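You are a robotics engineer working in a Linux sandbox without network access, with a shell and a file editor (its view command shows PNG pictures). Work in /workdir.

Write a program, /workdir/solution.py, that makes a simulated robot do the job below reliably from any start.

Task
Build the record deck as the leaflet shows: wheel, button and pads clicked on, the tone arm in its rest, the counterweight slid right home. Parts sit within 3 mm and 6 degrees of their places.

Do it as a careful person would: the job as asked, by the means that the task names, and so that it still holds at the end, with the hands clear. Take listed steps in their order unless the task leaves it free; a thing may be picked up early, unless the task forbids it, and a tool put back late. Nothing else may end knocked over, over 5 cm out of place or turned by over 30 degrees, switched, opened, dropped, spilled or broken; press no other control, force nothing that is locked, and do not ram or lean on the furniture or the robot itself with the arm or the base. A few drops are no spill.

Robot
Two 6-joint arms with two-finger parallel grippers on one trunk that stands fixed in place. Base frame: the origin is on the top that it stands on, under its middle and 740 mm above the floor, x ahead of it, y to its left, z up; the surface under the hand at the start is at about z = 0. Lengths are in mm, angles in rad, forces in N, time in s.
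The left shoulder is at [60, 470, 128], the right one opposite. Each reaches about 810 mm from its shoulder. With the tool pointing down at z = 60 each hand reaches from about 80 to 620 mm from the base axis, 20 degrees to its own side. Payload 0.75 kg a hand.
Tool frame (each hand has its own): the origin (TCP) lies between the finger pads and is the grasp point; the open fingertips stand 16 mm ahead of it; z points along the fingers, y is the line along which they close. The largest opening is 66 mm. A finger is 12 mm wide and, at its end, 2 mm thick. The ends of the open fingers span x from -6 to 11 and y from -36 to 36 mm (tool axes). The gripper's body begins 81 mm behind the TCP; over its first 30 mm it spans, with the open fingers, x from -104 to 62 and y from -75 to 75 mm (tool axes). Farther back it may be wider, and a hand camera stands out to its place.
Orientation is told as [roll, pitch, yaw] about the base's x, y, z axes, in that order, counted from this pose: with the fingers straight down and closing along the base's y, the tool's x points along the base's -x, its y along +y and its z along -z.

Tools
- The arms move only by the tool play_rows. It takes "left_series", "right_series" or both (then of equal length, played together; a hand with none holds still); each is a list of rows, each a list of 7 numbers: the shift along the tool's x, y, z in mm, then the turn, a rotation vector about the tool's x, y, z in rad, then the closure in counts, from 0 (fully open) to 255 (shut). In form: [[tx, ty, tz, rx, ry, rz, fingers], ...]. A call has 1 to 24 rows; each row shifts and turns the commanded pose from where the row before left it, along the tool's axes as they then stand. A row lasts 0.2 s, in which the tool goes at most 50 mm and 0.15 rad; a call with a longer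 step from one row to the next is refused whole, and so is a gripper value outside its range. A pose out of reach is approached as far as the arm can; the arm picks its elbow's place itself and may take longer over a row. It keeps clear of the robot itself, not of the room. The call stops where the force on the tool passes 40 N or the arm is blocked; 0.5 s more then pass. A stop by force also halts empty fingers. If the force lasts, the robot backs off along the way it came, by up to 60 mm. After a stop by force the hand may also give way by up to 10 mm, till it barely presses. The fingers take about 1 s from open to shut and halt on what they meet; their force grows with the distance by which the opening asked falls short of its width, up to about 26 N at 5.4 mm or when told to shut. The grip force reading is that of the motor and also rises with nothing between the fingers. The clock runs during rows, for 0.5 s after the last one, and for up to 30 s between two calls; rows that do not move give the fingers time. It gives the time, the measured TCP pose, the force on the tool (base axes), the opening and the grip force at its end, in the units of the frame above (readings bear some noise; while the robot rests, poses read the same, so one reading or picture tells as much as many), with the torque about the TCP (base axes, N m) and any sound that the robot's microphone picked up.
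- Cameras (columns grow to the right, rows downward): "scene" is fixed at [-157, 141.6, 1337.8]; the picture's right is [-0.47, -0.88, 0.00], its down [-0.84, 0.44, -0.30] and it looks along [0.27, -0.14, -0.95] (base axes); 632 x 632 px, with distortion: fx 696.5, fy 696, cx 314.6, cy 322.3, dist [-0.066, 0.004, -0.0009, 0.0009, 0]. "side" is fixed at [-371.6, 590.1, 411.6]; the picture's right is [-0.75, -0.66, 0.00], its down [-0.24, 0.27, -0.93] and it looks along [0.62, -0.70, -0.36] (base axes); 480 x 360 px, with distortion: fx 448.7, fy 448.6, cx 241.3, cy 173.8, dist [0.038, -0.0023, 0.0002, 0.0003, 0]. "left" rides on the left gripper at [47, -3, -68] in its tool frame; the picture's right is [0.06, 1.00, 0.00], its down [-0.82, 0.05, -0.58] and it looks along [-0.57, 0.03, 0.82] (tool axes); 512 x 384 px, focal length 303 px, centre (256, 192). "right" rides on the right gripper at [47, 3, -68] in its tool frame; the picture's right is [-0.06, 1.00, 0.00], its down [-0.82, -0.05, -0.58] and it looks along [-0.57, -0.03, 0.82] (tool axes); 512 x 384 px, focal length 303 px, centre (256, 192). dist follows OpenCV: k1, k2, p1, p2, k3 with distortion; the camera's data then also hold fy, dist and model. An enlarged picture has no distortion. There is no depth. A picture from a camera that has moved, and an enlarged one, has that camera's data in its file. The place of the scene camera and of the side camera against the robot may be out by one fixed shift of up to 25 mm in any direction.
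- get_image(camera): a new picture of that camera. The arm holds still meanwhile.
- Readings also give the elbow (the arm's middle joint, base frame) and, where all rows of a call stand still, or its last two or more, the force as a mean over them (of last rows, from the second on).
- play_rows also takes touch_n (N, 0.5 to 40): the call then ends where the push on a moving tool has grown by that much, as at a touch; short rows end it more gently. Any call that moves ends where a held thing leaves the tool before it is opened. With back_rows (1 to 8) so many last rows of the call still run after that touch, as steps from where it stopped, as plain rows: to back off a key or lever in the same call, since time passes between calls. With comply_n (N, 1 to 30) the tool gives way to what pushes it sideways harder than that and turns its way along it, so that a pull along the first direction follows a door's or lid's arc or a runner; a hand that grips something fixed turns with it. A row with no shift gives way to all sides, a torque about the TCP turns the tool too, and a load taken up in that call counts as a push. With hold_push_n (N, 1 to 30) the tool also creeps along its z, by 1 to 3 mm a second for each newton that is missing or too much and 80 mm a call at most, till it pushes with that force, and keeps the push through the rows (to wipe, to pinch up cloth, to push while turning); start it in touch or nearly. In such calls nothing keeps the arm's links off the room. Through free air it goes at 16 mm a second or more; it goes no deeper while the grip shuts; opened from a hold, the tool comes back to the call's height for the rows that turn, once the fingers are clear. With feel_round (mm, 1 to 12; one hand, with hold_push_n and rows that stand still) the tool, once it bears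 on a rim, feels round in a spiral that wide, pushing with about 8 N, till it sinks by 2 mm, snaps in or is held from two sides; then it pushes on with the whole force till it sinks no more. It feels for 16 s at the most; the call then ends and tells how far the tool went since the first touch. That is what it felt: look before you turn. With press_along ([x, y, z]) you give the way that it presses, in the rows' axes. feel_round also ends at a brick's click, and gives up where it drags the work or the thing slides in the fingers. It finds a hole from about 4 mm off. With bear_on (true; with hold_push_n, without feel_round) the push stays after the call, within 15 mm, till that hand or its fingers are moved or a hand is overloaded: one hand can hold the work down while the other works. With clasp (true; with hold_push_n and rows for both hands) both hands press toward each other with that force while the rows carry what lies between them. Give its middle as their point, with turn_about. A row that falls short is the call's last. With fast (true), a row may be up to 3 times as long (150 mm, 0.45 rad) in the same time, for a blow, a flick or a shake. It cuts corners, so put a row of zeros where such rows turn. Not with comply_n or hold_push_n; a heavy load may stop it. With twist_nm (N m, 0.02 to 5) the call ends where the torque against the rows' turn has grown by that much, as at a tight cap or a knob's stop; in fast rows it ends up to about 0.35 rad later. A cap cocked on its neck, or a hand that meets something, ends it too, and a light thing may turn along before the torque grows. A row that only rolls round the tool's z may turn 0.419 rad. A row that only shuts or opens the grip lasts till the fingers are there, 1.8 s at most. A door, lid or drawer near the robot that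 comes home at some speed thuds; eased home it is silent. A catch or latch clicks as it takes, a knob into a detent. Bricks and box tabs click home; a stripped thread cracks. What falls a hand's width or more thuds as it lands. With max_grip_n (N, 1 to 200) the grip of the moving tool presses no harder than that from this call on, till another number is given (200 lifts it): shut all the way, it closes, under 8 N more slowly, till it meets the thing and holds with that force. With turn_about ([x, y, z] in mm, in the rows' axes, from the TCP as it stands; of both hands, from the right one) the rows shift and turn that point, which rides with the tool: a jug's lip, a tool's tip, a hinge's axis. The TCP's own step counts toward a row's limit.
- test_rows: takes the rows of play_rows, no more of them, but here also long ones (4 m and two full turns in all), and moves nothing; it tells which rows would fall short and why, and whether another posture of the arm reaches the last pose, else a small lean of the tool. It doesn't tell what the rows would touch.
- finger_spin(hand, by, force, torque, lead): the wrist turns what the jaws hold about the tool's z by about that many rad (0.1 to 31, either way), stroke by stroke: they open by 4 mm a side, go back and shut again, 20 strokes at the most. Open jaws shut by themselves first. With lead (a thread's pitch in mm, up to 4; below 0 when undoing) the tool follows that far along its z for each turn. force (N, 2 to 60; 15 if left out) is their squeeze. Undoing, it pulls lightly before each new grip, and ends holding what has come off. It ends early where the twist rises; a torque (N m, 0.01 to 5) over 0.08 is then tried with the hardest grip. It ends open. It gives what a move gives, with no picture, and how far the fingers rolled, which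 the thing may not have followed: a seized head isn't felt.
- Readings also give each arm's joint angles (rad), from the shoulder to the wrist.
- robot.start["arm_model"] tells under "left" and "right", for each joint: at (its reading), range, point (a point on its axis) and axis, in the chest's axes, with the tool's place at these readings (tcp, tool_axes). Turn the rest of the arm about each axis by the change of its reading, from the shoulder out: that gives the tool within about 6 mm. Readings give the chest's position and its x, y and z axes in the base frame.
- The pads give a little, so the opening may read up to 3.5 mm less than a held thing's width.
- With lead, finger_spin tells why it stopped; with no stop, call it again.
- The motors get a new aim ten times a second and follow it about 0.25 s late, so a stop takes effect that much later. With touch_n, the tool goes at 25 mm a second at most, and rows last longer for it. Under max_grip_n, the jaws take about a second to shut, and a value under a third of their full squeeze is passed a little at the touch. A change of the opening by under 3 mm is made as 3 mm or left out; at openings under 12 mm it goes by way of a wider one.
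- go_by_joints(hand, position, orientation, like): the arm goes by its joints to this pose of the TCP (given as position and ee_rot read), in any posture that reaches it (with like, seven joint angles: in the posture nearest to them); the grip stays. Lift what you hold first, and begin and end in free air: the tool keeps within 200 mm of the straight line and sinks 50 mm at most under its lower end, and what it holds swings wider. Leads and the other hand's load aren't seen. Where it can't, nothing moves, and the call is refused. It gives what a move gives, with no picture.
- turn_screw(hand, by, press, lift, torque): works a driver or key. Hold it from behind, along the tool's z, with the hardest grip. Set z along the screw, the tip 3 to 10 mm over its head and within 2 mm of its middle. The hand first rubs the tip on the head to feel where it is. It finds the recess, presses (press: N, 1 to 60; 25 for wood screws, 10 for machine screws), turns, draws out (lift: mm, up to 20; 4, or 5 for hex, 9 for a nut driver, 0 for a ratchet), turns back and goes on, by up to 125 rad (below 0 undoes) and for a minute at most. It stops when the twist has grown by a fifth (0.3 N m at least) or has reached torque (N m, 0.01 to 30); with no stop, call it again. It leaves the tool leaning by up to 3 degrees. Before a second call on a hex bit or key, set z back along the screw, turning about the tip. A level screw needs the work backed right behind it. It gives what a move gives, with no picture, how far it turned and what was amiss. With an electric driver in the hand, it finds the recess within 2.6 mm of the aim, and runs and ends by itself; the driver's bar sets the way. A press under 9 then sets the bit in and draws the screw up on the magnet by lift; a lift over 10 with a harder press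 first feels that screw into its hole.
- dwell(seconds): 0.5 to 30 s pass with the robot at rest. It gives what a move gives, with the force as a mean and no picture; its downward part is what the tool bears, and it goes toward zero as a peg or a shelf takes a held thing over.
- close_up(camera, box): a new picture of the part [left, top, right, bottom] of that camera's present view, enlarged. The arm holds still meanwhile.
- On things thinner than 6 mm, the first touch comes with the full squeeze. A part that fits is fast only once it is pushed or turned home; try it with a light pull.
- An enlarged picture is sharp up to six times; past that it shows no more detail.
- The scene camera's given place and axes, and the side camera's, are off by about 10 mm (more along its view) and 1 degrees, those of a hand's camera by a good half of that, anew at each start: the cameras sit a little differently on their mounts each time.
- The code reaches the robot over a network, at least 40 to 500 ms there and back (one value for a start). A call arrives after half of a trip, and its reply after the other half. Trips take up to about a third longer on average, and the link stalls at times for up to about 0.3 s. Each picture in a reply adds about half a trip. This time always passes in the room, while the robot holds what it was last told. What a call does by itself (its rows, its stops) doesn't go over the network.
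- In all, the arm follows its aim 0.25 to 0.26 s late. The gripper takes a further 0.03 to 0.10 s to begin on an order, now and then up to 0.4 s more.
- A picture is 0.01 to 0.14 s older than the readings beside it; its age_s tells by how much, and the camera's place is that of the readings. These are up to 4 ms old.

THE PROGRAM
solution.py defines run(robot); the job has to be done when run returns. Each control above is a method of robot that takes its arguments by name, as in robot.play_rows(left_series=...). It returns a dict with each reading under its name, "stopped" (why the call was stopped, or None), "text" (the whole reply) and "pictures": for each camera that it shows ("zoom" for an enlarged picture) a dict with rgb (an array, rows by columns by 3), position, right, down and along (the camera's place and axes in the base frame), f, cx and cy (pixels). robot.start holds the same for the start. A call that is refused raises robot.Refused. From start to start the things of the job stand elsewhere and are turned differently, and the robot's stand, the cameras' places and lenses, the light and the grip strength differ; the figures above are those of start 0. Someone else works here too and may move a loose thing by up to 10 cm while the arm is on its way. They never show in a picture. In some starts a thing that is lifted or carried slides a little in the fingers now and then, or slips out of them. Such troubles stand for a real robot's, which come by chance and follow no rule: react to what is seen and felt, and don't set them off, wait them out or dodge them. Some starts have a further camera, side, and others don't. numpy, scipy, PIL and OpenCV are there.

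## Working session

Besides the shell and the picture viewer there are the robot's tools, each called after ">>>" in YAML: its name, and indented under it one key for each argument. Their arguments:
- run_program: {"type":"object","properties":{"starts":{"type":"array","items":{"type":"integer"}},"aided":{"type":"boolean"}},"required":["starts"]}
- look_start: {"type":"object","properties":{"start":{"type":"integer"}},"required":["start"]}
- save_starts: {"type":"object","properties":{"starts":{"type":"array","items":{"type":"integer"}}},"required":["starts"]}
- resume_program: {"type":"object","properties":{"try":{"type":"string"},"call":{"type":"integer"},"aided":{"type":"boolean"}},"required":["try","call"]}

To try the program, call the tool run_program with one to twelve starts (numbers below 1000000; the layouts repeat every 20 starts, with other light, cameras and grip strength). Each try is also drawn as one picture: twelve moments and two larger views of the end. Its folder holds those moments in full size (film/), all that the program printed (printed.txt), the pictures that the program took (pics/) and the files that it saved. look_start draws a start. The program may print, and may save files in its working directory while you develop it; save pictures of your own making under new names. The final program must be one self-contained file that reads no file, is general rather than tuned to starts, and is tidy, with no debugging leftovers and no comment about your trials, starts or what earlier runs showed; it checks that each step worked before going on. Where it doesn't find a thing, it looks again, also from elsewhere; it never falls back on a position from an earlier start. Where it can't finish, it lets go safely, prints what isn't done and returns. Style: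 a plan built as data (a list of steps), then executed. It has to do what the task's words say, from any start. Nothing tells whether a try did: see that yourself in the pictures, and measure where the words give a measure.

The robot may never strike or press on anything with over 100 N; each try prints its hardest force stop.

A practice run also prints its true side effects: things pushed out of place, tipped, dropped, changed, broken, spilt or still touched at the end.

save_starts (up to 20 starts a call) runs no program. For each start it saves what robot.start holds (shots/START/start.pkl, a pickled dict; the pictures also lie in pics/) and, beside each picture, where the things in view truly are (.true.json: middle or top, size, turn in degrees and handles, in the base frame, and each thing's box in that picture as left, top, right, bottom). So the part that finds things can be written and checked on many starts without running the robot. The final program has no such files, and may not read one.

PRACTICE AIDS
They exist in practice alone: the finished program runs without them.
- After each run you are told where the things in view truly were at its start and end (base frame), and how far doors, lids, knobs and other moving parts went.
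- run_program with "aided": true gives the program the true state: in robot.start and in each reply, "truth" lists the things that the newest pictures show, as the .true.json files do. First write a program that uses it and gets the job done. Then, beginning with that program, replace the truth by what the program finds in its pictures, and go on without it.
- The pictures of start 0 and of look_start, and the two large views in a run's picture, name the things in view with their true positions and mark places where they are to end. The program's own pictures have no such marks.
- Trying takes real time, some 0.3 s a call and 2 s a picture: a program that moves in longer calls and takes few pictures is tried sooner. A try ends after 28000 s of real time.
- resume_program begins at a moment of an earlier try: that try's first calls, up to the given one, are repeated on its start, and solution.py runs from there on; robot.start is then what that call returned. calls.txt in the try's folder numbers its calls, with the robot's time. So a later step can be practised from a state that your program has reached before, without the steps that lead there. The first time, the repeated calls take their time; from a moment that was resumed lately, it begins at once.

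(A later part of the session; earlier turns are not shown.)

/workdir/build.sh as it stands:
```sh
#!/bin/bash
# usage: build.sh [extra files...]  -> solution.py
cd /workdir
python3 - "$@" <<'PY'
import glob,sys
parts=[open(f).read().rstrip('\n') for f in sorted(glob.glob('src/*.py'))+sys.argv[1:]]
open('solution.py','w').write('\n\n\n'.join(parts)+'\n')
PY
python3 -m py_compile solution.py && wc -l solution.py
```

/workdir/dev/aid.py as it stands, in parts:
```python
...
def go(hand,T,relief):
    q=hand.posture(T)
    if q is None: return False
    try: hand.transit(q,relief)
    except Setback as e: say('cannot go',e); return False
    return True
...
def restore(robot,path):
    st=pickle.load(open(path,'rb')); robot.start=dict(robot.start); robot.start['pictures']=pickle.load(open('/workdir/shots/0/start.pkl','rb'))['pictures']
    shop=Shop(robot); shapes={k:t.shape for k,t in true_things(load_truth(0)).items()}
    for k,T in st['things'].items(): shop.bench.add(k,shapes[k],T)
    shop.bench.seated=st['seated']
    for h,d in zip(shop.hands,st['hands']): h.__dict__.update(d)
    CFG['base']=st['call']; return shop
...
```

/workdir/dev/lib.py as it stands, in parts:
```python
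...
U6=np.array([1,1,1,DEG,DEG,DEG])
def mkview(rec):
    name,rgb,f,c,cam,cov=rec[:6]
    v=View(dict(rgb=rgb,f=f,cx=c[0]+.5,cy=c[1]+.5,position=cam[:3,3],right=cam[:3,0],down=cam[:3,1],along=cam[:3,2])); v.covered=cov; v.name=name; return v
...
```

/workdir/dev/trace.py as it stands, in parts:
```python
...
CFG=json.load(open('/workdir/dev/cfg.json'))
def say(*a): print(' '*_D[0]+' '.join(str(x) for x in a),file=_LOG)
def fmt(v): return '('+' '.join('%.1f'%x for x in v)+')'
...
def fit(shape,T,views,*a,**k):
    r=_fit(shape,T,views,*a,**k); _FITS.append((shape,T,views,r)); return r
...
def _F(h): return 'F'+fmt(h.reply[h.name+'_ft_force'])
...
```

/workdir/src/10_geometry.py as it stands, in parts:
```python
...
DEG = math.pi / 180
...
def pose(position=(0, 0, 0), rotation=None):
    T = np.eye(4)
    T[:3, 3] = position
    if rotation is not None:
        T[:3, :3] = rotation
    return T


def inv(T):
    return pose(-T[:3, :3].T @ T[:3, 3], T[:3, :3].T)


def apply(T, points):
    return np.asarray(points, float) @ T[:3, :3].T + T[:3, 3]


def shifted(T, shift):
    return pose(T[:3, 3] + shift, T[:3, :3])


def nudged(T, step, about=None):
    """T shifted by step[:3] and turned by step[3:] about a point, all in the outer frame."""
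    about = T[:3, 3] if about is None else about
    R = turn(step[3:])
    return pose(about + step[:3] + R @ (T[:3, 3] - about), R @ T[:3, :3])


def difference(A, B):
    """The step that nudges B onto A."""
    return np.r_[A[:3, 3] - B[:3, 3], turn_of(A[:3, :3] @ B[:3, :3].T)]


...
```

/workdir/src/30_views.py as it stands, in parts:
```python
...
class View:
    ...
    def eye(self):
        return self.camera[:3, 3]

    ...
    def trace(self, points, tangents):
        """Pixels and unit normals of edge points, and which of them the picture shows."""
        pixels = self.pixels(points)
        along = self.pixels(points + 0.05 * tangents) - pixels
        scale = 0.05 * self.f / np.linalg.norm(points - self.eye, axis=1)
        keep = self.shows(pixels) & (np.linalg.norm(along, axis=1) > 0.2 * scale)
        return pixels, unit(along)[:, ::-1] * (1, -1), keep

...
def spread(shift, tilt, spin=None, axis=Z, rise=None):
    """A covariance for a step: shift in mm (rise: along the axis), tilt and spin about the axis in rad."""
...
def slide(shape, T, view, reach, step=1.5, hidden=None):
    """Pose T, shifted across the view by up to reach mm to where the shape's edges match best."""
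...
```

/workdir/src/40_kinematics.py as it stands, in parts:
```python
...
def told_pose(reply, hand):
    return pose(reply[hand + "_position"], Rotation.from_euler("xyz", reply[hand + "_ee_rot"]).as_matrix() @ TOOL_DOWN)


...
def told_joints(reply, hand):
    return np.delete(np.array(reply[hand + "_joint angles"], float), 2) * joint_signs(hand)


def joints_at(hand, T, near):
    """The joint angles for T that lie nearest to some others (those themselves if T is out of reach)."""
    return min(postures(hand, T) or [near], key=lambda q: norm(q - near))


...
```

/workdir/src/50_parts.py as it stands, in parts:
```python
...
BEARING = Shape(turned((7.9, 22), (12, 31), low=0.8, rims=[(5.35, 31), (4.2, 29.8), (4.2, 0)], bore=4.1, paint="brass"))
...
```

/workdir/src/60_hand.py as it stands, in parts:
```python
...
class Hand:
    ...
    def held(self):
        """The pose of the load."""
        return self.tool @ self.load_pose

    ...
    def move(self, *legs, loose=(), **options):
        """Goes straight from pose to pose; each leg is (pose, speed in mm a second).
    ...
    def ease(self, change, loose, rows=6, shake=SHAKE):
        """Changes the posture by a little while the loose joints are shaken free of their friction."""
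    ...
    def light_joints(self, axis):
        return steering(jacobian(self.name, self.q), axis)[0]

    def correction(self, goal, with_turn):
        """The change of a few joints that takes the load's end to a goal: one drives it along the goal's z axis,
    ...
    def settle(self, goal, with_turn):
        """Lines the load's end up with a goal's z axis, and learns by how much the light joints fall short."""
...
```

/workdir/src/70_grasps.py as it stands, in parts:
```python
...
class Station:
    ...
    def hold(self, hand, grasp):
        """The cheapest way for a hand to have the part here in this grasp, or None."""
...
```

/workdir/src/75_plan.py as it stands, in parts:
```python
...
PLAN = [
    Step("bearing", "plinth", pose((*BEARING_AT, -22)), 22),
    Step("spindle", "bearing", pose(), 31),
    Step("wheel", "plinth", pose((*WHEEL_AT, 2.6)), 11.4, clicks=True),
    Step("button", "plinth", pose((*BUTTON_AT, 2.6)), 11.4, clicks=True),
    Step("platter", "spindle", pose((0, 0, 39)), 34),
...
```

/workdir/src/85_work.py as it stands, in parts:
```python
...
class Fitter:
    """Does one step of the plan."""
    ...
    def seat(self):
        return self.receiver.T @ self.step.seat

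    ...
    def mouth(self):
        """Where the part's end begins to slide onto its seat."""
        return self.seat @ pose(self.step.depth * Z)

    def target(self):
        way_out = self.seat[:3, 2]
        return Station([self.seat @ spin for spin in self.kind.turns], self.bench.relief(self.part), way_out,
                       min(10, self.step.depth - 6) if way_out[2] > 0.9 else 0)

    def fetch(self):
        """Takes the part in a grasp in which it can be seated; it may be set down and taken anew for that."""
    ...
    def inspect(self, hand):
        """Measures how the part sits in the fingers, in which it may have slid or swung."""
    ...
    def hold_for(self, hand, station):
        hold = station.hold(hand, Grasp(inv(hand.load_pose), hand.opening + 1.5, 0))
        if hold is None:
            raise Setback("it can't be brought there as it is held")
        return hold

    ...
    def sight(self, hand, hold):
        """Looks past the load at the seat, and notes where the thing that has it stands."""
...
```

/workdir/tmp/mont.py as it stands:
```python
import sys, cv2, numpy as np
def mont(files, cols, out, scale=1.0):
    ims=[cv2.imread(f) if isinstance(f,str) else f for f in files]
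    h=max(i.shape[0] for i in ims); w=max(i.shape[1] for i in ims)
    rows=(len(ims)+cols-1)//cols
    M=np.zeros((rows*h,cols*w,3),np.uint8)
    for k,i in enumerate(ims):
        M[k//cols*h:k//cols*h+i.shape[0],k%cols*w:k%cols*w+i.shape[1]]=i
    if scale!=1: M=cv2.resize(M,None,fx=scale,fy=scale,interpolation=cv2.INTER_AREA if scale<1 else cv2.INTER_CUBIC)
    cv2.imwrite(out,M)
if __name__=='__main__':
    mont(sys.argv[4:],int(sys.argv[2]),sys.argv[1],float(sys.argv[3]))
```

```bash
cd /workdir; pgrep -af plan1 | head; cat tmp/p1.txt tmp/p2.txt | cut -c1-200 | tail -14
```

```text
6 24s bear r7(1,1) l24 s4|spin r3(0,0) l24|whee r8(2,4) l50|butt r4(0,1) l0|plat l3(0,0) l0|pad  l6(0,1) l0|pad  l6(0,1) l0|pad  l8(1,1) l24|rest r3(0,0) l0|pill r2(0,0) l0|tone r4(1,0) l12|weig r7(1,
7 131s bear r7(1,1) l24 s4|spin r3(0,0) l24|whee* r5(0,0) l105 at [157. 110.  11.] tilt 90|whee l7(2,2) l42|butt r4(0,1) l0|plat l3(0,0) l0|pad  l6(0,1) l0|pad  l6(0,1) l0|pad  l6(0,0) l0|rest r3(0,0)
8 23s bear r5(0,1) l0 s2|spin r3(0,0) l24|whee r7(3,2) l42|butt r4(0,1) l0|plat l3(0,0) l0|pad  l7(0,2) l0|pad  l7(0,0) l12|pad  l6(0,0) l0|rest r3(0,0) l0|pill r7(2,2) l42|tone r3(0,0) l0|weig r7(1,2
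9 105s bear r6(0,2) l12 s6|spin r2(0,0) l12|whee r9(3,3) l50|butt r4(0,0) l12|plat l3(0,0) l0|pad  l7(0,1) l12|pad  l7(0,1) l12|pad  l15(6,1) l34|rest r3(0,0) l0|pill r2(0,0) l0|tone r3(0,0) l0|weig r
10 29s bear r7(1,1) l24 s4|spin r3(1,0) l24|whee r8(1,4) l50|butt r4(0,1) l0|plat l3(0,0) l0|pad  l6(0,1) l0|pad  l6(0,1) l0|pad  l6(0,0) l0|rest r3(0,0) l0|pill r2(0,0) l0|tone r3(0,0) l12|weig r7(1,
11 210s bear r5(0,1) l0 s2|spin r2(0,0) l12|whee* r5(0,0) l105 at [ 442. -470.   11.] tilt 90|whee r7(2,2) l42|butt r4(0,1) l0|plat l3(0,0) l0|pad  l7(0,2) l34|pad  l7(0,0) l12|pad  l6(0,0) l0|rest r3
12 265s bear NONE|spin r2(0,0) l12|whee* r4(0,0) l105 at [ 442. -470.   11.] tilt 90|whee r7(2,2) l42|butt r4(0,0) l12|plat l3(0,0) l0|pad  l7(0,2) l0|pad  l7(0,0) l12|pad  l6(0,0) l0|rest r3(0,0) l0|
13 26s bear r6(0,2) l12 s6|spin r3(0,0) l12|whee r7(2,2) l42|butt r4(0,0) l12|plat l3(0,0) l0|pad  l6(0,0) l0|pad  l6(0,0) l0|pad  l6(0,0) l0|rest r3(0,0) l0|pill r2(0,0) l0|tone r3(0,0) l0|weig r7(1,
14 28s bear r7(1,1) l24 s4|spin r3(0,0) l24|whee r7(2,2) l42|butt r4(0,0) l12|plat l3(0,0) l0|pad  l6(0,1) l0|pad  l6(0,1) l0|pad  l6(0,0) l0|rest r3(0,0) l0|pill r3(0,0) l12|tone r3(0,0) l12|weig r7(
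15 28s bear r5(0,1) l0 s2|spin r2(0,0) l12|whee r10(4,2) l50|butt r5(1,0) l12|plat l3(0,0) l0|pad  l7(0,2) l0|pad  l7(0,0) l12|pad  l7(1,1) l24|rest r3(0,0) l0|pill r3(1,0) l12|tone r3(0,0) l0|weig r7
16 27s bear r5(0,1) l0 s2|spin r2(0,0) l12|whee r8(2,2) l50|butt r4(0,1) l0|plat l3(0,0) l0|pad  l7(0,2) l0|pad  l7(0,0) l12|pad  l6(0,0) l0|rest r3(0,0) l0|pill r2(0,0) l0|tone r3(0,0) l0|weig r7(0,3
17 25s bear r5(0,1) l0 s2|spin r2(0,0) l12|whee r7(2,2) l42|butt r4(0,0) l12|plat l3(0,0) l0|pad  l7(0,2) l0|pad  l7(0,0) l12|pad  l6(0,0) l0|rest r3(0,0) l0|pill r2(0,0) l0|tone r3(0,0) l0|weig r7(1,
18 151s bear* r8(2,3) l130 s2 at [ 425. -478.    8.] tilt 81|bear r8(1,3) l42 s4|spin r2(0,0) l12|whee r8(2,2) l50|butt r4(0,0) l12|plat l3(0,0) l0|pad  l7(0,2) l0|pad  l7(0,0) l12|pad  l6(0,0) l0|res
19 253s bear NONE|spin* r5(0,0) l105 at [ 456. -498.   10.] tilt 90|spin r6(2,2) l42|whee r9(2,3) l50|butt r4(0,1) l0|plat l3(0,0) l0|pad  l6(0,1) l0|pad  l6(0,1) l0|pad  l6(0,0) l0|rest r3(0,0) l0|pi
```

>>> run_program:
  starts: [0]
  aided: true

```text
start 0: the program ran to its end; ended at 116 s after 72 calls; force stops 0; side effects: none; picture: runs/023_start0/film.png
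truly, at the start (base frame, mm): brass bearing middle [186.0, -220.0, 24.0], turned -107.0 degrees; platter spindle middle [419.0, -274.0, 45.0], turned -104.0 degrees; spoked platter middle [340.0, 250.0, 31.0], turned -90.0 degrees; arm pillar middle [434.0, -340.0, 44.0], turned 39.0 degrees; arm rest middle [395.0, -235.0, 44.0], turned -90.0 degrees; silver tone arm middle [306.0, -375.0, 30.0], turned -90.0 degrees; counterweight middle [357.0, -269.0, 19.0], turned 109.0 degrees; drive wheel middle [131.0, -294.0, 12.0], turned 165.0 degrees; cream start button middle [322.0, -310.0, 17.0], turned -84.0 degrees; red record pad middle [151.0, 316.0, 10.0], turned 73.0 degrees; red record pad middle [42.0, 289.0, 6.0], turned -117.0 degrees; red record pad middle [204.0, 147.0, 14.0], turned -2.0 degrees; record deck plinth middle [270.0, -30.0, 26.0], turned -90.0 degrees; leaflet middle [562.0, 11.0, 133.0], turned -90.0 degrees; parts board middle [300.0, -310.0, 17.0], turned -90.0 degrees; parts board middle [300.0, 250.0, 14.0], turned -90.0 degrees
truly, at the end (base frame, mm): brass bearing middle [271.0, 7.0, 46.0], turned -105.0 degrees; platter spindle middle [419.0, -274.0, 45.0], turned -104.0 degrees; spoked platter middle [340.0, 250.0, 31.0], turned -90.0 degrees; arm pillar middle [434.0, -340.0, 44.0], turned 39.0 degrees; arm rest middle [395.0, -235.0, 44.0], turned -90.0 degrees; silver tone arm middle [306.0, -375.0, 30.0], turned -90.0 degrees; counterweight middle [357.0, -269.0, 20.0], turned 109.0 degrees; drive wheel middle [131.0, -294.0, 12.0], turned 165.0 degrees; cream start button middle [322.0, -310.0, 17.0], turned -84.0 degrees; red record pad middle [151.0, 316.0, 10.0], turned 73.0 degrees; red record pad middle [42.0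, 289.0, 6.0], turned -117.0 degrees; red record pad middle [204.0, 147.0, 14.0], turned -2.0 degrees; record deck plinth middle [270.0, -30.0, 26.0], turned -90.0 degrees; parts board middle [300.0, 250.0, 14.0], turned -90.0 degrees; leaflet middle [562.0, 11.0, 133.0], turned -90.0 degrees; parts board middle [300.0, -310.0, 17.0], turned -90.0 degrees
FAILED ^^^
  File "solution.py", line 1612, in experiment
    say('==',step.part); Fitter(shop,step).run(); checkpoint(shop,step.part)
                         ~~~~~~~~~~~~~~~~~~~~~^^
  File "solution.py", line 1440, in run
    raise Setback("it isn't on its seat")
<run_path>.Setback: it isn't on its seat
```

```bash
cd /workdir; ./L 023 60 200; ls runs/023_start0/*.jpg
```

```text
/workdir/runs/023_start0
cal [0.9 0.6 1.9 1.4 1.2 0.7 1.7 1.9]
cal [0.9 0.6 1.9 1.4 1.2 0.7 1.7 1.9 0.8 2.5 1.2 1.5 1.6 1.  1.5 5.2]
lying wheel [0.51, 0.52, 0.52, 0.24, 0.24, 0.24, 0.11, 0.11, 0.14, 0.12, 0.12, 0.12] low 0.5442118415004789
lying pad 1 [0.21, 0.21, 0.19, 0.24, 0.32, 0.32, 0.17, 0.17, 0.15, 0.66, 0.66, 0.66] low 0.9122444300331951
== CHECKPOINT start call 35 clock 49.7
== bearing
 confirm #39 s0.71 d(-0.7 -0.3 0.6 -0.0 -0.1 0.0) v3  
 inspect #44 s0.66 d(0.4 0.1 0.3 -0.1 -0.2 -0.0) v4 open 23.0 
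take #44  right cost 5.4 lean 0 w24 op42 short2 tool(3.0 0.0 36.3) 
refit #47 s0.65 d(-0.5 0.0 -1.0 0.0 -0.1 -0.1) v6  
inspect #49 s0.52 d(0.0 -0.0 -0.1 -0.1 -0.0 0.0) v7 open 23.0 
 settle #51  (-0.1 -0.1 6.4) rot(0.0 0.0 -0.0) trim(0.0 0.0 0.0 0.0 -0.1 0.0) 
slip_on #55  False (0.6 -0.1 -2.5) rot(0.1 0.6 -0.1) F(-0.9 -2.3 -2.9) 
inspect #57 s0.48 d(-0.2 -0.3 0.0 -0.6 0.4 0.0) v8 open 23.0 
 settle #63  (-0.0 -0.2 4.4) rot(0.0 0.1 -0.1) trim(0.0 0.0 0.0 0.0 -0.0 0.0) 
 inspect #68 s0.33 d(-0.4 -1.5 0.4 -2.8 0.7 0.1) v9 open 23.0 
slip_on #68  True (-0.6 -0.4 -2.2) rot(-0.8 3.4 0.0) F(2.8 4.8 -0.6) 
let go at (1.2 1.5 15.1) rot(-2.1 2.0 59.9) F(-1.4 -2.9 5.0)
standing_out #72 s0.15 d(-0.0 0.1 23.5 0.5 -0.3 0.0) v10 None 
Traceback (most recent call last):
  File "solution.py", line 1545, in run
    try: experiment(robot)
         ~~~~~~~~~~^^^^^^^
  File "solution.py", line 1612, in experiment
    say('==',step.part); Fitter(shop,step).run(); checkpoint(shop,step.part)
                         ~~~~~~~~~~~~~~~~~~~~~^^
  File "solution.py", line 1440, in run
    raise Setback("it isn't on its seat")
<run_path>.Setback: it isn't on its seat

calls 72 real 136.51206588745117 cpu 14.131895862
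runs/023_start0/v001_lying.jpg
runs/023_start0/v002_lying.jpg
runs/023_start0/v003_bearing_confirm.jpg
runs/023_start0/v004_bearing_inspect.jpg
runs/023_start0/v005_plinth_refit.jpg
runs/023_start0/v006_plinth_refit.jpg
runs/023_start0/v007_bearing_inspect.jpg
runs/023_start0/v008_bearing_inspect.jpg
runs/023_start0/v009_bearing_inspect.jpg
runs/023_start0/v010_bearing_standing_out.jpg
```

```bash
cd /workdir; python3 tmp/mont.py tmp/m.png 3 1 runs/023_start0/v00[3-9]*.jpg runs/023_start0/v010*.jpg
```

```text
(no output)
```

View /workdir/tmp/m.png

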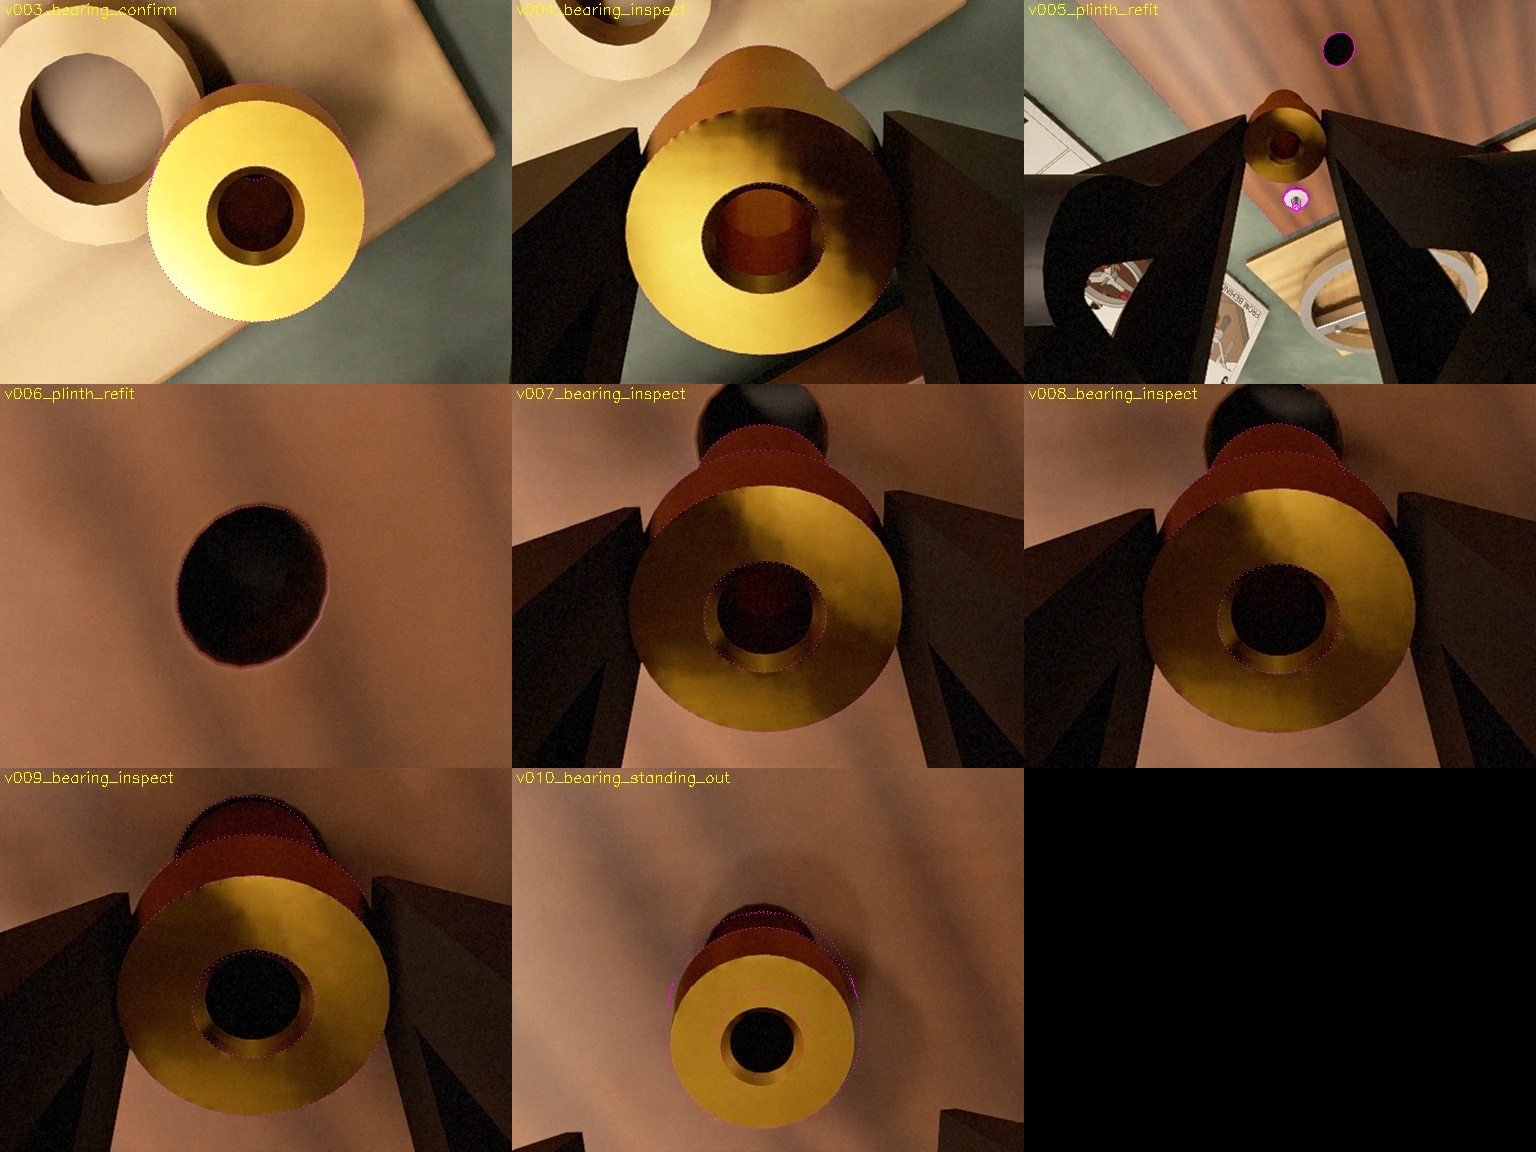

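```bash
cd /workdir; cat > dev/tips.py <<'E'
# tips.py RUN a b hand : tool path per call relative to call a
exec(open('/workdir/dev/lib.py').read())
np.set_printoptions(precision=1,suppress=True)
d=sorted(glob.glob('/workdir/runs/'+sys.argv[1]+'*'))[0]; a,b=int(sys.argv[2]),int(sys.argv[3]); n=sys.argv[4]; L=float(sys.argv[5])
log=pickle.load(open(d+'/calls.pkl','rb')); T0=None
for i,(name,kw,r) in enumerate(log,1):
    if a<=i<=b and n+'_position' in r and name not in('close_up','get_image'):
        T=told_pose(r,n)@pose((3,0,L)); q=joints_at(n,told_pose(r,n),told_joints(r,n))
        if T0 is None: T0,q0=T,q
        print(i,name[:4],len(kw.get(n+'_series',[])),difference(T,T0)/U6,'dq',np.round((q-q0)/DEG,2).tolist(),'F',r[n+'_ft_force'],'op',r[n+'_gripper_width'])
print(q/DEG)
E
python3 dev/tips.py 023 50 72 right 36
```

```text
50 play 5 [0. 0. 0. 0. 0. 0.] dq [0.0, 0.0, 0.0, 0.0, 0.0, 0.0] F [1.1, 3.6, 0.2] op 23.0
51 play 7 [-0.1 -0.3  0.  -0.1  0.1  0. ] dq [-0.0, 0.04, -0.07, 0.01, 0.15, -0.01] F [-1.9, -2.4, -2.3] op 23.0
52 play 10 [ 0.1 -0.  -8.2 -0.6  0.2 -0. ] dq [0.01, 0.92, -0.04, -0.05, -0.3, 0.03] F [-1.2, -2.2, -3.1] op 23.0
53 play 10 [ 0.2  0.3 -8.8 -0.6  0.2 -0. ] dq [0.02, 1.02, -0.1, -0.05, -0.34, 0.03] F [-1.2, -2.3, -3.8] op 23.0
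54 play 10 [ 0.2  0.3 -8.9 -0.6  0.3  0. ] dq [-0.04, 1.14, -0.29, 0.08, -0.16, -0.05] F [-1.2, -1.5, -1.5] op 23.0
55 play 10 [ 0.3  0.3 -9.  -0.6  0.4 -0.1] dq [-0.07, 1.15, -0.29, 0.13, -0.18, 0.02] F [-0.9, -2.3, -2.9] op 23.0
56 play 6 [ 0.3  1.   7.1 -0.5  0.3 -0.1] dq [-0.04, 0.49, -2.25, 0.12, 2.32, 0.06] F [1.1, 1.1, -1.5] op 23.0
58 play 4 [ 0.4 -0.2 -3.4  0.4 -0.4 -0.1] dq [0.03, -0.31, 1.21, -0.18, -1.41, 0.12] F [1.5, 1.2, -1.5] op 23.0
59 play 7 [ 0.4 -0.2 -3.1  0.4 -0.4 -0.1] dq [0.03, -0.32, 1.18, -0.18, -1.36, 0.12] F [0.0, 0.8, -0.3] op 23.0
60 play 7 [ 0.5  0.4 -2.4  0.5 -0.3 -0.1] dq [0.0, -0.34, 1.08, -0.07, -1.36, 0.07] F [-0.1, -0.3, -1.2] op 23.0
61 play 7 [-0.4  0.9 -2.4  0.6 -0.1 -0.2] dq [0.03, -0.3, 1.0, 0.11, -1.29, 0.18] F [-0.2, -1.2, -0.7] op 23.0
62 play 7 [ 0.   0.6 -2.2  0.5 -0.2 -0.1] dq [0.03, -0.3, 0.97, -0.01, -1.25, 0.14] F [1.8, 2.8, 0.1] op 23.0
63 play 7 [ 0.2  0.1 -2.   0.4 -0.3 -0.1] dq [0.01, -0.36, 1.03, -0.06, -1.18, 0.08] F [0.1, -0.2, -0.7] op 23.0
64 play 10 [-0.1  0.1 -8.7  0.  -0.  -0.1] dq [0.01, 0.41, 0.96, -0.0, -1.38, 0.07] F [0.4, 1.5, -0.2] op 23.0
65 play 10 [-0.   0.1 -8.7  0.  -0.  -0.1] dq [0.0, 0.42, 0.95, -0.0, -1.37, 0.06] F [-0.5, -1.5, -3.5] op 23.0
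66 play 10 [ 0.2  0.5 -8.8  0.  -0.  -0.1] dq [0.0, 0.53, 0.78, -0.0, -1.31, 0.06] F [-1.1, -4.1, -6.1] op 23.0
67 play 10 [ 0.5  1.  -9.1  0.  -0.  -0.1] dq [-0.01, 0.68, 0.58, -0.0, -1.25, 0.05] F [2.8, 4.8, -0.6] op 23.0
69 play 8 [  1.7   3.1 -13.6   0.7  -0.4  -0.1] dq [0.0, 0.72, 1.4, -0.09, -2.91, 0.14] F [-1.4, -2.9, 5.0] op 23.0
70 play 1 [  2.4   3.7 -13.5   0.8  -0.6  -0.1] dq [0.02, 0.74, 1.35, -0.23, -3.04, 0.14] F [0.3, 0.3, 0.1] op 33.0
71 play 7 [ 1.8  2.8 42.2  0.8 -0.6 -0.1] dq [0.04, -1.46, -5.56, -0.22, 6.06, 0.12] F [0.8, 2.4, 1.7] op 33.0
[66.6 34.9 58.9 -0.2 84.2  6.3]
```

```bash
cd /workdir; grep OFF runs/022*/log.txt | sed 's/h([^)]*)//; s/ trim.*//' | cut -c1-230; grep -h "target" runs/022*/log.txt; grep -hE "tip|open" runs/01[2-4]*/log.txt | cut -c1-170 | head -40
```

```text
OFF (0, 0)  s(0.4 -0.6 6.4) s(-0.6 0.1 6.1) s(-0.1 0.0 6.3) d(-0.3 0.0 -2.1)F-0 b(-0.2 0.2 -3.0)F-1 g(0.8 -0.2 -4.2)F2
OFF (0.8, 0)  s(0.3 -0.7 5.3) s(1.3 -0.5 5.8) s(-0.1 0.3 5.4) s(-0.1 0.1 5.7) s(2.3 -0.3 6.8) s(1.4 0.6 6.5) d(0.2 -0.2 -1.6)F-3 b(0.6 -0.2 -2.7)F-2 g(1.1 -0.3 -3.9)F5
OFF (-0.8, 0)  s(-1.8 -0.7 6.0) s(-1.4 0.5 6.3) s(-0.6 -0.2 6.6) d(0.2 0.8 -2.0)F-1 b(0.1 0.5 -3.2)F-2 g(0.3 0.1 -5.9)F-1
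OFF (0, 0.8)  s(0.4 0.5 5.3) s(-0.0 0.6 5.2) d(0.9 1.0 0.3)F0 b(-0.2 0.3 -4.1)F-2 g(-0.7 0.2 -8.5)F-1
OFF (0, -0.8)  s(0.0 -0.6 6.0) d(0.5 -0.2 -0.1)F-0 b(-0.6 -0.3 -4.8)F-1 g(-0.7 0.2 -9.0)F-2
OFF (1.4, 0)  s(1.0 0.7 5.4) s(1.2 0.2 5.7) d(1.8 -0.5 -0.3)F3 b(2.1 -0.6 -0.3)F1 b(1.6 -0.1 -3.7)F-0 g(1.7 0.1 -5.7)F-1
OFF (-1.4, 0)  s(-0.6 0.1 5.3) s(-1.5 -0.0 4.9) d(-1.3 0.2 -4.8)F-3 g(-0.6 -0.0 -8.5)F-0
OFF (0, 1.4)  s(0.2 2.2 5.6) s(-0.1 1.5 5.6) d(0.2 0.6 -0.4)F-0 b(-0.2 0.6 -5.9)F-2 g(-0.5 0.2 -8.3)F-1
OFF (0, -1.4)  s(-0.1 -1.9 5.0) s(0.4 -2.0 5.4) s(0.2 -0.7 5.7) s(0.0 -0.4 5.7) s(-0.1 -0.6 5.8) s(0.5 -1.4 6.1) d(-0.8 -0.3 -5.0)F-2 g(-0.5 -0.3 -9.5)F-2
OFF (0, 0)  s(0.5 -0.5 5.9) s(0.3 -1.0 6.0) s(-0.6 0.2 5.6) s(-0.3 -0.2 5.9) s(-0.2 -0.0 6.2) d(-0.4 -0.2 -6.0)F-2 g(-0.1 0.2 -8.1)F-1
target plinth 0.67 mouth moved [-0.37  0.77 -0.49] [-0.04 -0.04 -0.02]
   pre err [ 0.56 -1.04  0.78 -0.11  0.2  -0.08] lag [-0.57  1.05 -0.77] F [1.0, -0.4, 2.8] open 44.0 0.0 t 45.8
   at err [ 0.19 -0.51 -0.92 -0.1   0.2   0.03] lag [-0.81  1.55  0.21] F [1.3, 0.3, 3.0] open 44.0 0.0 t 47.0
   shut err [-0.32 -0.1  -1.92  0.05  0.16 -0.08] lag [-0.31  1.15  1.21] F [1.0, -0.7, 8.8] open 24.6 26.1 t 48.2
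   lifted err  lag [ 5.33  3.04 12.4 ] F [0.2, 0.3, -2.7] open 43.6 0.0 t 50.8
   pre err [-0.18 -0.26  0.86 -0.11  0.05 -0.09] lag [ 0.19  0.26 -0.85] F [0.3, -0.8, 1.7] open 43.6 0.0 t 54.9
   at err [ 0.1   0.21 -0.24 -0.11  0.05 -0.09] lag [ 0.06 -0.   -0.59] F [1.4, 0.2, 1.9] open 43.6 0.0 t 56.1
   shut err [ 0.09  0.02 -0.93 -0.14  0.1  -0.08] lag [0.06 0.2  0.11] F [0.6, -0.6, 6.2] open 24.6 25.6 t 57.3
   lifted err  lag [ 5.63  3.34 12.5 ] F [-0.6, 0.1, -3.5] open 43.6 0.1 t 60.7
   pre err [-0.45  0.24  1.05 -0.12  0.28 -0.09] lag [ 0.46 -0.24 -1.02] F [-0.5, -0.5, 1.7] open 43.6 0.1 t 65.8
   at err [ 0.32  0.44  0.11  0.06 -0.21  0.03] lag [ 0.08 -0.72 -1.09] F [0.5, 0.6, 1.8] open 43.6 0.1 t 67.0
   shut err [-0.39 -0.15 -1.57 -0.12  0.08  0.03] lag [ 0.78 -0.12  0.61] F [-0.2, -1.1, 2.0] open 23.6 25.6 t 68.2
   lifted err  lag [ 4.13  3.23 13.  ] F [0.1, 0.4, -4.6] open 23.8 26.1 t 69.8
   hover tip [ 1.19 -1.91 25.31] tilt [0.09 0.65] lag [-1.21  1.71  0.77] F [0.1, 0.5, 1.5] open 23.6 t 74.4 
   near tip [ 0.23  0.75 16.63] tilt [ 0.09 -0.07] lag [-1.45  0.98  0.17] F [1.5, 1.2, 2.1] open 23.6 t 75.4 
   down8 tip [-0.02  0.58 10.53] tilt [ 0.09 -0.07] lag [-1.25  1.18 -1.73] F [-0.1, -1.2, 14.2] open 23.6 t 76.4 
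   down3 tip [ 0.13  0.67 10.48] tilt [-0.07 -0.38] lag [-1.35  1.18 -6.73] F [-1.0, -5.9, 22.0] open 23.6 t 77.4 
   down0 tip [0.25 1.02 9.95] tilt [-0.12 -0.54] lag [-1.45  0.88 -9.23] F [-1.1, -6.1, 23.0] open 23.6 t 78.2 
   down-3 tip [0.48 1.87 8.88] tilt [-0.29 -1.03] lag [ -1.65   0.18 -11.23] F [-1.8, -7.2, 23.1] open 23.6 t 78.9 
   down-6 tip [0.9  2.55 7.54] tilt [-0.37 -1.3 ] lag [ -2.05  -0.42 -12.93] F [-0.6, -7.0, 21.5] open 23.4 t 79.7 
   down-9 tip [0.99 2.6  4.72] tilt [-0.41 -1.41] lag [ -2.15  -0.42 -13.13] F [-0.6, -6.4, 22.6] open 23.6 t 80.5 
   open tip [0.43 0.25 7.6 ] tilt [2.48 7.22] lag [ -2.25  -0.12 -13.33] F [-0.4, -1.4, -0.5] open 40.2 t 82.7 
   pre err [ 0.36 -0.81  0.84 -0.2   0.23  0.  ] lag [-0.38  0.81 -0.83] F [0.9, -0.1, 2.8] open 44.0 0.0 t 46.4
   at err [ 0.33 -0.01 -0.19  0.16  0.05  0.  ] lag [-0.77  0.8  -0.62] F [1.8, 1.3, 3.1] open 44.0 0.1 t 47.5
   shut err [ 0.25 -0.52 -1.08 -0.02 -0.19 -0.  ] lag [-0.67  1.3   0.28] F [1.0, -0.3, 5.7] open 22.8 25.8 t 48.7
   lifted err  lag [ 3.05  4.79 12.3 ] F [-0.2, 0.8, -3.3] open 22.8 25.8 t 50.3
   hover tip [ 1.05 -3.26 22.16] tilt [0.65 1.65] lag [-1.62  2.26 14.1 ] F [3.1, 6.3, 5.9] open 22.6 t 55.6 
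   near tip [ 1.54 -1.74 22.05] tilt [0.05 0.41] lag [-3.32  3.67 17.15] F [4.2, 6.2, 4.6] open 22.4 t 56.4 
   felt tip [ 3.44  1.26 13.11] tilt [-0.47 -2.11] lag [-4.92  2.37 25.75] F [-1.1, 0.0, -0.7] open 22.0 t 70.8 stopped in row 3 (right hand): it sank and bears again, or
   felt tip [ 1.05 -2.79 14.35] tilt [4.03 6.57] lag [-4.92  2.37 25.75] F [-1.1, 0.0, -0.7] open 22.0 t 70.8 stopped in row 3 (right hand): it sank and bears again, or i
   open tip [ 1.05 -2.79 14.35] tilt [4.03 6.57] lag [-4.92  2.37 25.75] F [-0.2, 0.4, 0.5] open 44.0 t 72.0 
   up err  lag [-3.72  4.47 42.35] F [0.1, 0.5, -2.6] open 44.0 0.1 t 73.6
   pre err [ -4.04   5.65 -12.03  -0.38   1.62   0.53] lag [ 4.02 -5.62 12.21] F [3.4, 7.7, 2.4] open 23.4 0.1 t 82.4
   at err [-2.25  5.46  3.8   0.54 -0.03  0.53] lag [  6.33 -11.1    8.45] F [0.6, 8.6, 5.7] open 22.8 0.1 t 83.4
   shut err [ 2.07 -5.    2.74 -0.3  -0.43 -0.24] lag [ 1.93 -0.6   9.45] F [3.7, 0.9, -0.1] open 0.0 20.5 t 84.4
   lifted err  lag [ 1.98  1.86 19.5 ] F [-0.1, -0.2, -2.9] open 0.0 20.6 t 86.0
   hover tip [-0.08 -2.48 40.37] tilt [0.27 0.7 ] lag [-0.64  1.65  4.71] F [1.0, 1.8, 2.6] open 0.0 t 94.1 
   near tip [-0.34 -0.48 30.52] tilt [0.11 0.33] lag [-0.7   1.8   8.24] F [1.6, 3.4, 2.6] open 0.0 t 95.1 
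   felt tip [  4.45  -0.77 -33.59] tilt [-0.53 -0.26] lag [-4.5   3.2  72.24] F [0.7, -9.0, 4.2] open 0.0 t 116.7 
   felt tip [  4.65   1.94 -32.66] tilt [-1.62 -1.39] lag [-4.5   3.2  72.24] F [0.7, -9.0, 4.2] open 0.0 t 116.7 
   open tip [ 17.04  -3.66 -32.54] tilt [-2.34 -0.86] lag [-16.     8.2   72.04] F [6.9, -0.7, 3.4] open 22.8 t 118.9 
```

```bash
cd /workdir; cat >> dev/lib.py <<'E'
def loadv(pat):
    tag,rgb,f,c,cam,cov,Ts,tool=pickle.load(open(sorted(glob.glob(pat))[0],'rb')); v=mkview((tag,rgb,f,c,cam,cov)); v.tool=tool; v.Ts=Ts; return v
E
cat > /tmp/a.py <<'E'
exec(open('/workdir/dev/lib.py').read())
v=loadv('runs/023*/v010*.pkl'); P=loadv('runs/023*/v006*.pkl').Ts[0]; seat=P@pose((0,35,-22))
fs=[]
for out in (8,12,15,18):
  for tx in(-8,0,8):
    for ty in(-8,0,8):
        T=nudged(shifted(seat,out*Z),np.r_[0,0,0,tx*DEG,ty*DEG,0],apply(seat,(0,0,20))); T=slide(BEARING,T,v,4,.5); fs.append(fit(BEARING,T,[v],spread(3,.1,1e-4),1.5,.5))
fs.sort(key=lambda f:-f[1])
for T,s,_ in fs[:3]: print(round(s,2),difference(inv(seat)@T,np.eye(4))/U6)
v6=loadv('runs/023*/v006*.pkl')
a=np.clip(255*(v.rgb[:,:,::-1]/255)**.45,0,255).astype(np.uint8); b=np.clip(255*(v6.rgb[:,:,::-1]/255)**.4,0,255).astype(np.uint8)
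cv2.imwrite('tmp/m.png',np.hstack([cv2.resize(a[100:384,110:400],None,fx=2.5,fy=2.5,interpolation=cv2.INTER_CUBIC),cv2.resize(b[60:344,110:400],None,fx=2.5,fy=2.5,interpolation=cv2.INTER_CUBIC)]))
E
python3 /tmp/a.py
```

```text
0.56 [-0.06  -0.257 15.637 -6.842  4.199  0.007]
0.56 [-0.047 -0.258 15.628 -6.848  4.176  0.007]
0.56 [-0.082 -0.252 15.632 -6.842  4.233 -0.173]
```

View /workdir/tmp/m.png

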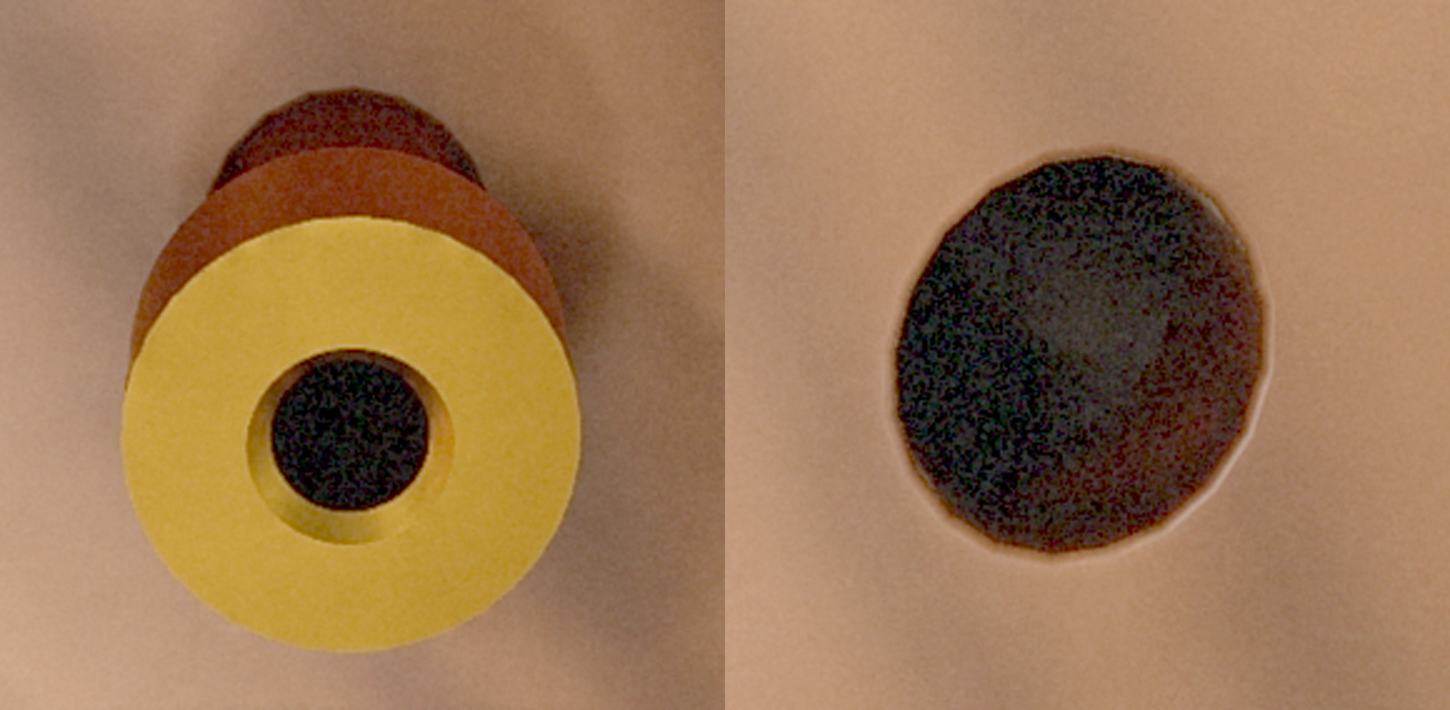

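```bash
cd /workdir; cat > dev/exp9.py <<'E'
def experiment(robot):
    shop=restore(robot,CFG['resume']); step=[s for s in PLAN if s.part==CFG['part']][0]; f=Fitter(shop,step); hand=f.fetch()
    f.sight(hand,f.hold_for(hand,f.target())); hold=f.hold_for(hand,f.target()); spin,axis=inv(f.seat)@hold.part,f.seat[:3,2]
    shop.go(hand,shifted(f.mouth@spin@inv(hand.load_pose),22*axis),hold.q); f.inspect(hand); say('MAP call',robot.n)
    end=lambda: apply(inv(f.mouth),hand.held[:3,3])
    for k,off in enumerate(CFG['offs']):
        goal=f.mouth@pose((*off,0))@spin
        hand.move((shifted(goal@inv(hand.load_pose),5*axis),25))
        hand.settle(goal,False); a=end(); q=hand.q
        hand.ease(*hand.correction(goal@pose(-7*Z),False),9,1.0); b=end(); dq=hand.q-q
        say('OFF',off,fmt(a),fmt(b),'elbow %.2f'%(dq[2]/DEG),_F(hand))
        hand.move((shifted(hand.tool,(10-b[2])*axis),25),loose=hand.light_joints(axis))
        if k%3==2: f.inspect(hand)
E
python3 - <<'E'
import json
offs=[(x,y) for x in(0,-.7,.7,-1.4,1.4) for y in(0,-.7,.7,-1.4,1.4)]
json.dump(dict(resume='/workdir/runs/023_start0/ck_start.pkl',part='bearing',offs=offs),open('/workdir/dev/cfg.json','w'))
E
./build.sh dev/world.py dev/trace.py dev/aid.py dev/exp9.py
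```

```text
1629 solution.py
```

>>> resume_program:
  try: "023_start0"
  call: 35

```text
start 0: the program ran to its end; ended at 373 s after 178 calls; force stops 0; side effects: deck bearing is still touched; picture: runs/024_start0/film.png
truly, at the start (base frame, mm): brass bearing middle [186.0, -220.0, 24.0], turned -107.0 degrees; platter spindle middle [419.0, -274.0, 45.0], turned -104.0 degrees; spoked platter middle [340.0, 250.0, 31.0], turned -90.0 degrees; arm pillar middle [434.0, -340.0, 44.0], turned 39.0 degrees; arm rest middle [395.0, -235.0, 44.0], turned -90.0 degrees; silver tone arm middle [306.0, -375.0, 30.0], turned -90.0 degrees; counterweight middle [357.0, -269.0, 19.0], turned 109.0 degrees; drive wheel middle [131.0, -294.0, 12.0], turned 165.0 degrees; cream start button middle [322.0, -310.0, 17.0], turned -84.0 degrees; red record pad middle [151.0, 316.0, 10.0], turned 73.0 degrees; red record pad middle [42.0, 289.0, 6.0], turned -117.0 degrees; red record pad middle [204.0, 147.0, 14.0], turned -2.0 degrees; record deck plinth middle [270.0, -30.0, 26.0], turned -90.0 degrees; leaflet middle [562.0, 11.0, 133.0], turned -90.0 degrees; parts board middle [300.0, -310.0, 17.0], turned -90.0 degrees; parts board middle [300.0, 250.0, 14.0], turned -90.0 degrees
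truly, at the end (base frame, mm): brass bearing middle [272.0, 8.0, 63.0], turned -119.0 degrees; platter spindle middle [419.0, -274.0, 45.0], turned -104.0 degrees; spoked platter middle [340.0, 250.0, 31.0], turned -90.0 degrees; arm pillar middle [434.0, -340.0, 44.0], turned 39.0 degrees; arm rest middle [395.0, -235.0, 44.0], turned -90.0 degrees; silver tone arm middle [306.0, -375.0, 30.0], turned -90.0 degrees; counterweight middle [357.0, -269.0, 20.0], turned 109.0 degrees; drive wheel middle [131.0, -294.0, 12.0], turned 165.0 degrees; cream start button middle [322.0, -310.0, 17.0], turned -84.0 degrees; red record pad middle [151.0, 316.0, 10.0], turned 73.0 degrees; red record pad middle [42.0, 289.0, 6.0], turned -117.0 degrees; red record pad middle [204.0, 147.0, 14.0], turned -2.0 degrees; record deck plinth middle [270.0, -30.0, 26.0], turned -90.0 degrees; parts board middle [300.0, 250.0, 14.0], turned -90.0 degrees; leaflet middle [562.0, 11.0, 133.0], turned -90.0 degrees; parts board middle [300.0, -310.0, 17.0], turned -90.0 degrees
```

```bash
cd /workdir; d=$(ls -d runs/* | tail -1); grep -v settle $d/log.txt | cut -c1-150 | head -50
```

```text
 confirm #4 s0.70 d(-1.1 -0.3 0.7 -0.1 -0.1 0.0) v1  
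 inspect #9 s0.66 d(0.7 0.1 0.3 -0.2 -0.7 0.0) v2 open 23.0 
take #9  right cost 5.4 lean 0 w24 op42 short2 tool(3.0 0.0 36.3) 
refit #12 s0.66 d(-0.6 -0.0 -0.7 0.1 -0.0 -0.0) v4  
inspect #15 s0.52 d(-0.0 -0.0 -0.1 -0.1 -0.0 0.0) v5 open 23.0 
MAP call 15
OFF [0, 0] (0.3 0.1 3.2) (0.0 -0.5 -3.1) elbow -0.06 F(0.3 0.0 0.7)
OFF [0, -0.7] (0.3 -0.6 3.4) (-0.4 -1.0 -2.9) elbow -0.14 F(0.4 0.2 0.0)
OFF [0, 0.7] (0.4 0.8 5.9) (0.5 0.1 -0.1) elbow -0.11 F(0.9 1.0 3.5)
inspect #30 s0.47 d(0.1 0.4 0.0 0.9 -0.2 -0.0) v6 open 23.0 
OFF [0, -1.4] (-0.3 -1.3 6.5) (-0.1 -0.7 -2.6) elbow -0.17 F(-0.9 -0.7 -0.1)
OFF [0, 1.4] (0.2 1.5 7.6) (0.5 2.0 0.9) elbow -0.34 F(-0.4 -0.6 0.5)
OFF [-0.7, 0] (-0.7 -0.0 5.0) (-0.4 0.1 -2.8) elbow -0.06 F(-0.2 -1.7 1.6)
inspect #50 s0.49 d(0.0 0.2 0.0 0.4 -0.1 -0.0) v7 open 23.0 
OFF [-0.7, -0.7] (-1.1 -0.8 6.2) (-0.6 -0.8 -2.5) elbow -0.16 F(-2.2 -5.2 -3.1)
OFF [-0.7, 0.7] (-0.6 0.4 4.3) (-0.5 0.5 -2.9) elbow -0.08 F(-1.6 -5.3 -2.7)
OFF [-0.7, -1.4] (-0.6 -1.2 4.3) (-0.3 0.4 -3.2) elbow -0.39 F(1.8 4.9 1.5)
inspect #67 s0.50 d(-0.2 -0.3 0.1 -0.6 0.3 0.0) v8 open 23.0 
OFF [-0.7, 1.4] (-1.0 1.1 5.3) (-0.1 1.1 -0.2) elbow -0.02 F(0.8 1.2 4.1)
OFF [0.7, 0] (0.6 0.2 1.8) (0.9 0.9 -3.1) elbow -0.14 F(-0.6 -0.4 1.3)
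OFF [0.7, -0.7] (0.8 -0.0 11.6) (1.5 0.7 -0.4) elbow -0.14 F(0.1 -2.0 -0.5)
inspect #89 s0.46 d(-1.7 -2.7 0.6 -5.8 3.7 0.0) v9 open 22.8 
OFF [0.7, 0.7] (0.7 1.0 5.0) (0.9 1.3 -0.2) elbow -0.10 F(-1.3 -2.6 3.2)
OFF [0.7, -1.4] (0.8 -1.1 3.8) (2.3 1.1 -0.4) elbow -0.51 F(0.5 -1.3 0.8)
OFF [0.7, 1.4] (0.5 1.3 6.3) (1.4 2.9 -1.8) elbow -0.26 F(-0.2 -0.6 0.5)
inspect #108 s0.47 d(-2.3 -3.9 0.9 -8.5 5.2 0.1) v10 open 22.6 
OFF [-1.4, 0] (-1.2 -0.1 3.4) (-0.9 -0.8 -8.7) elbow -0.02 F(0.6 1.5 -1.1)
OFF [-1.4, -0.7] (-1.0 -0.6 3.7) (-1.5 -1.8 -8.5) elbow -0.09 F(0.0 -1.9 -2.0)
OFF [-1.4, 0.7] (-1.4 0.7 4.9) (-0.0 2.6 0.4) elbow -0.35 F(0.5 1.6 2.7)
inspect #127 s0.53 d(0.6 1.1 0.2 2.2 -1.2 0.0) v11 open 22.2 
OFF [-1.4, -1.4] (-1.5 -1.4 5.2) (-1.3 1.1 0.9) elbow -0.30 F(-2.2 -2.3 0.3)
OFF [-1.4, 1.4] (-1.8 1.3 6.3) (-0.8 2.8 2.4) elbow -0.19 F(-2.7 -6.7 3.0)
OFF [1.4, 0] (1.5 0.3 5.1) (0.5 1.2 -6.1) elbow -0.17 F(-0.8 -0.1 -2.7)
inspect #148 s0.52 d(-1.0 -1.8 -1.6 -3.6 2.0 0.0) v12 open 22.2 
OFF [1.4, -0.7] (1.2 -0.9 4.4) (0.0 -0.5 -8.0) elbow -0.13 F(-1.2 -1.0 -1.4)
OFF [1.4, 0.7] (1.0 0.8 3.5) (1.5 1.3 0.2) elbow -0.05 F(-3.0 -6.0 3.8)
OFF [1.4, -1.4] (1.3 -1.6 4.6) (0.3 0.4 -6.4) elbow -0.33 F(-2.0 -2.3 -1.9)
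inspect #169 s0.48 d(-0.5 -0.9 0.2 -1.7 1.0 -0.0) v13 open 22.2 
OFF [1.4, 1.4] (1.7 1.7 4.0) (1.7 1.6 0.5) elbow -0.18 F(-1.3 -5.7 2.5)
calls 178 real 412.92624616622925 cpu 7.9905838
```

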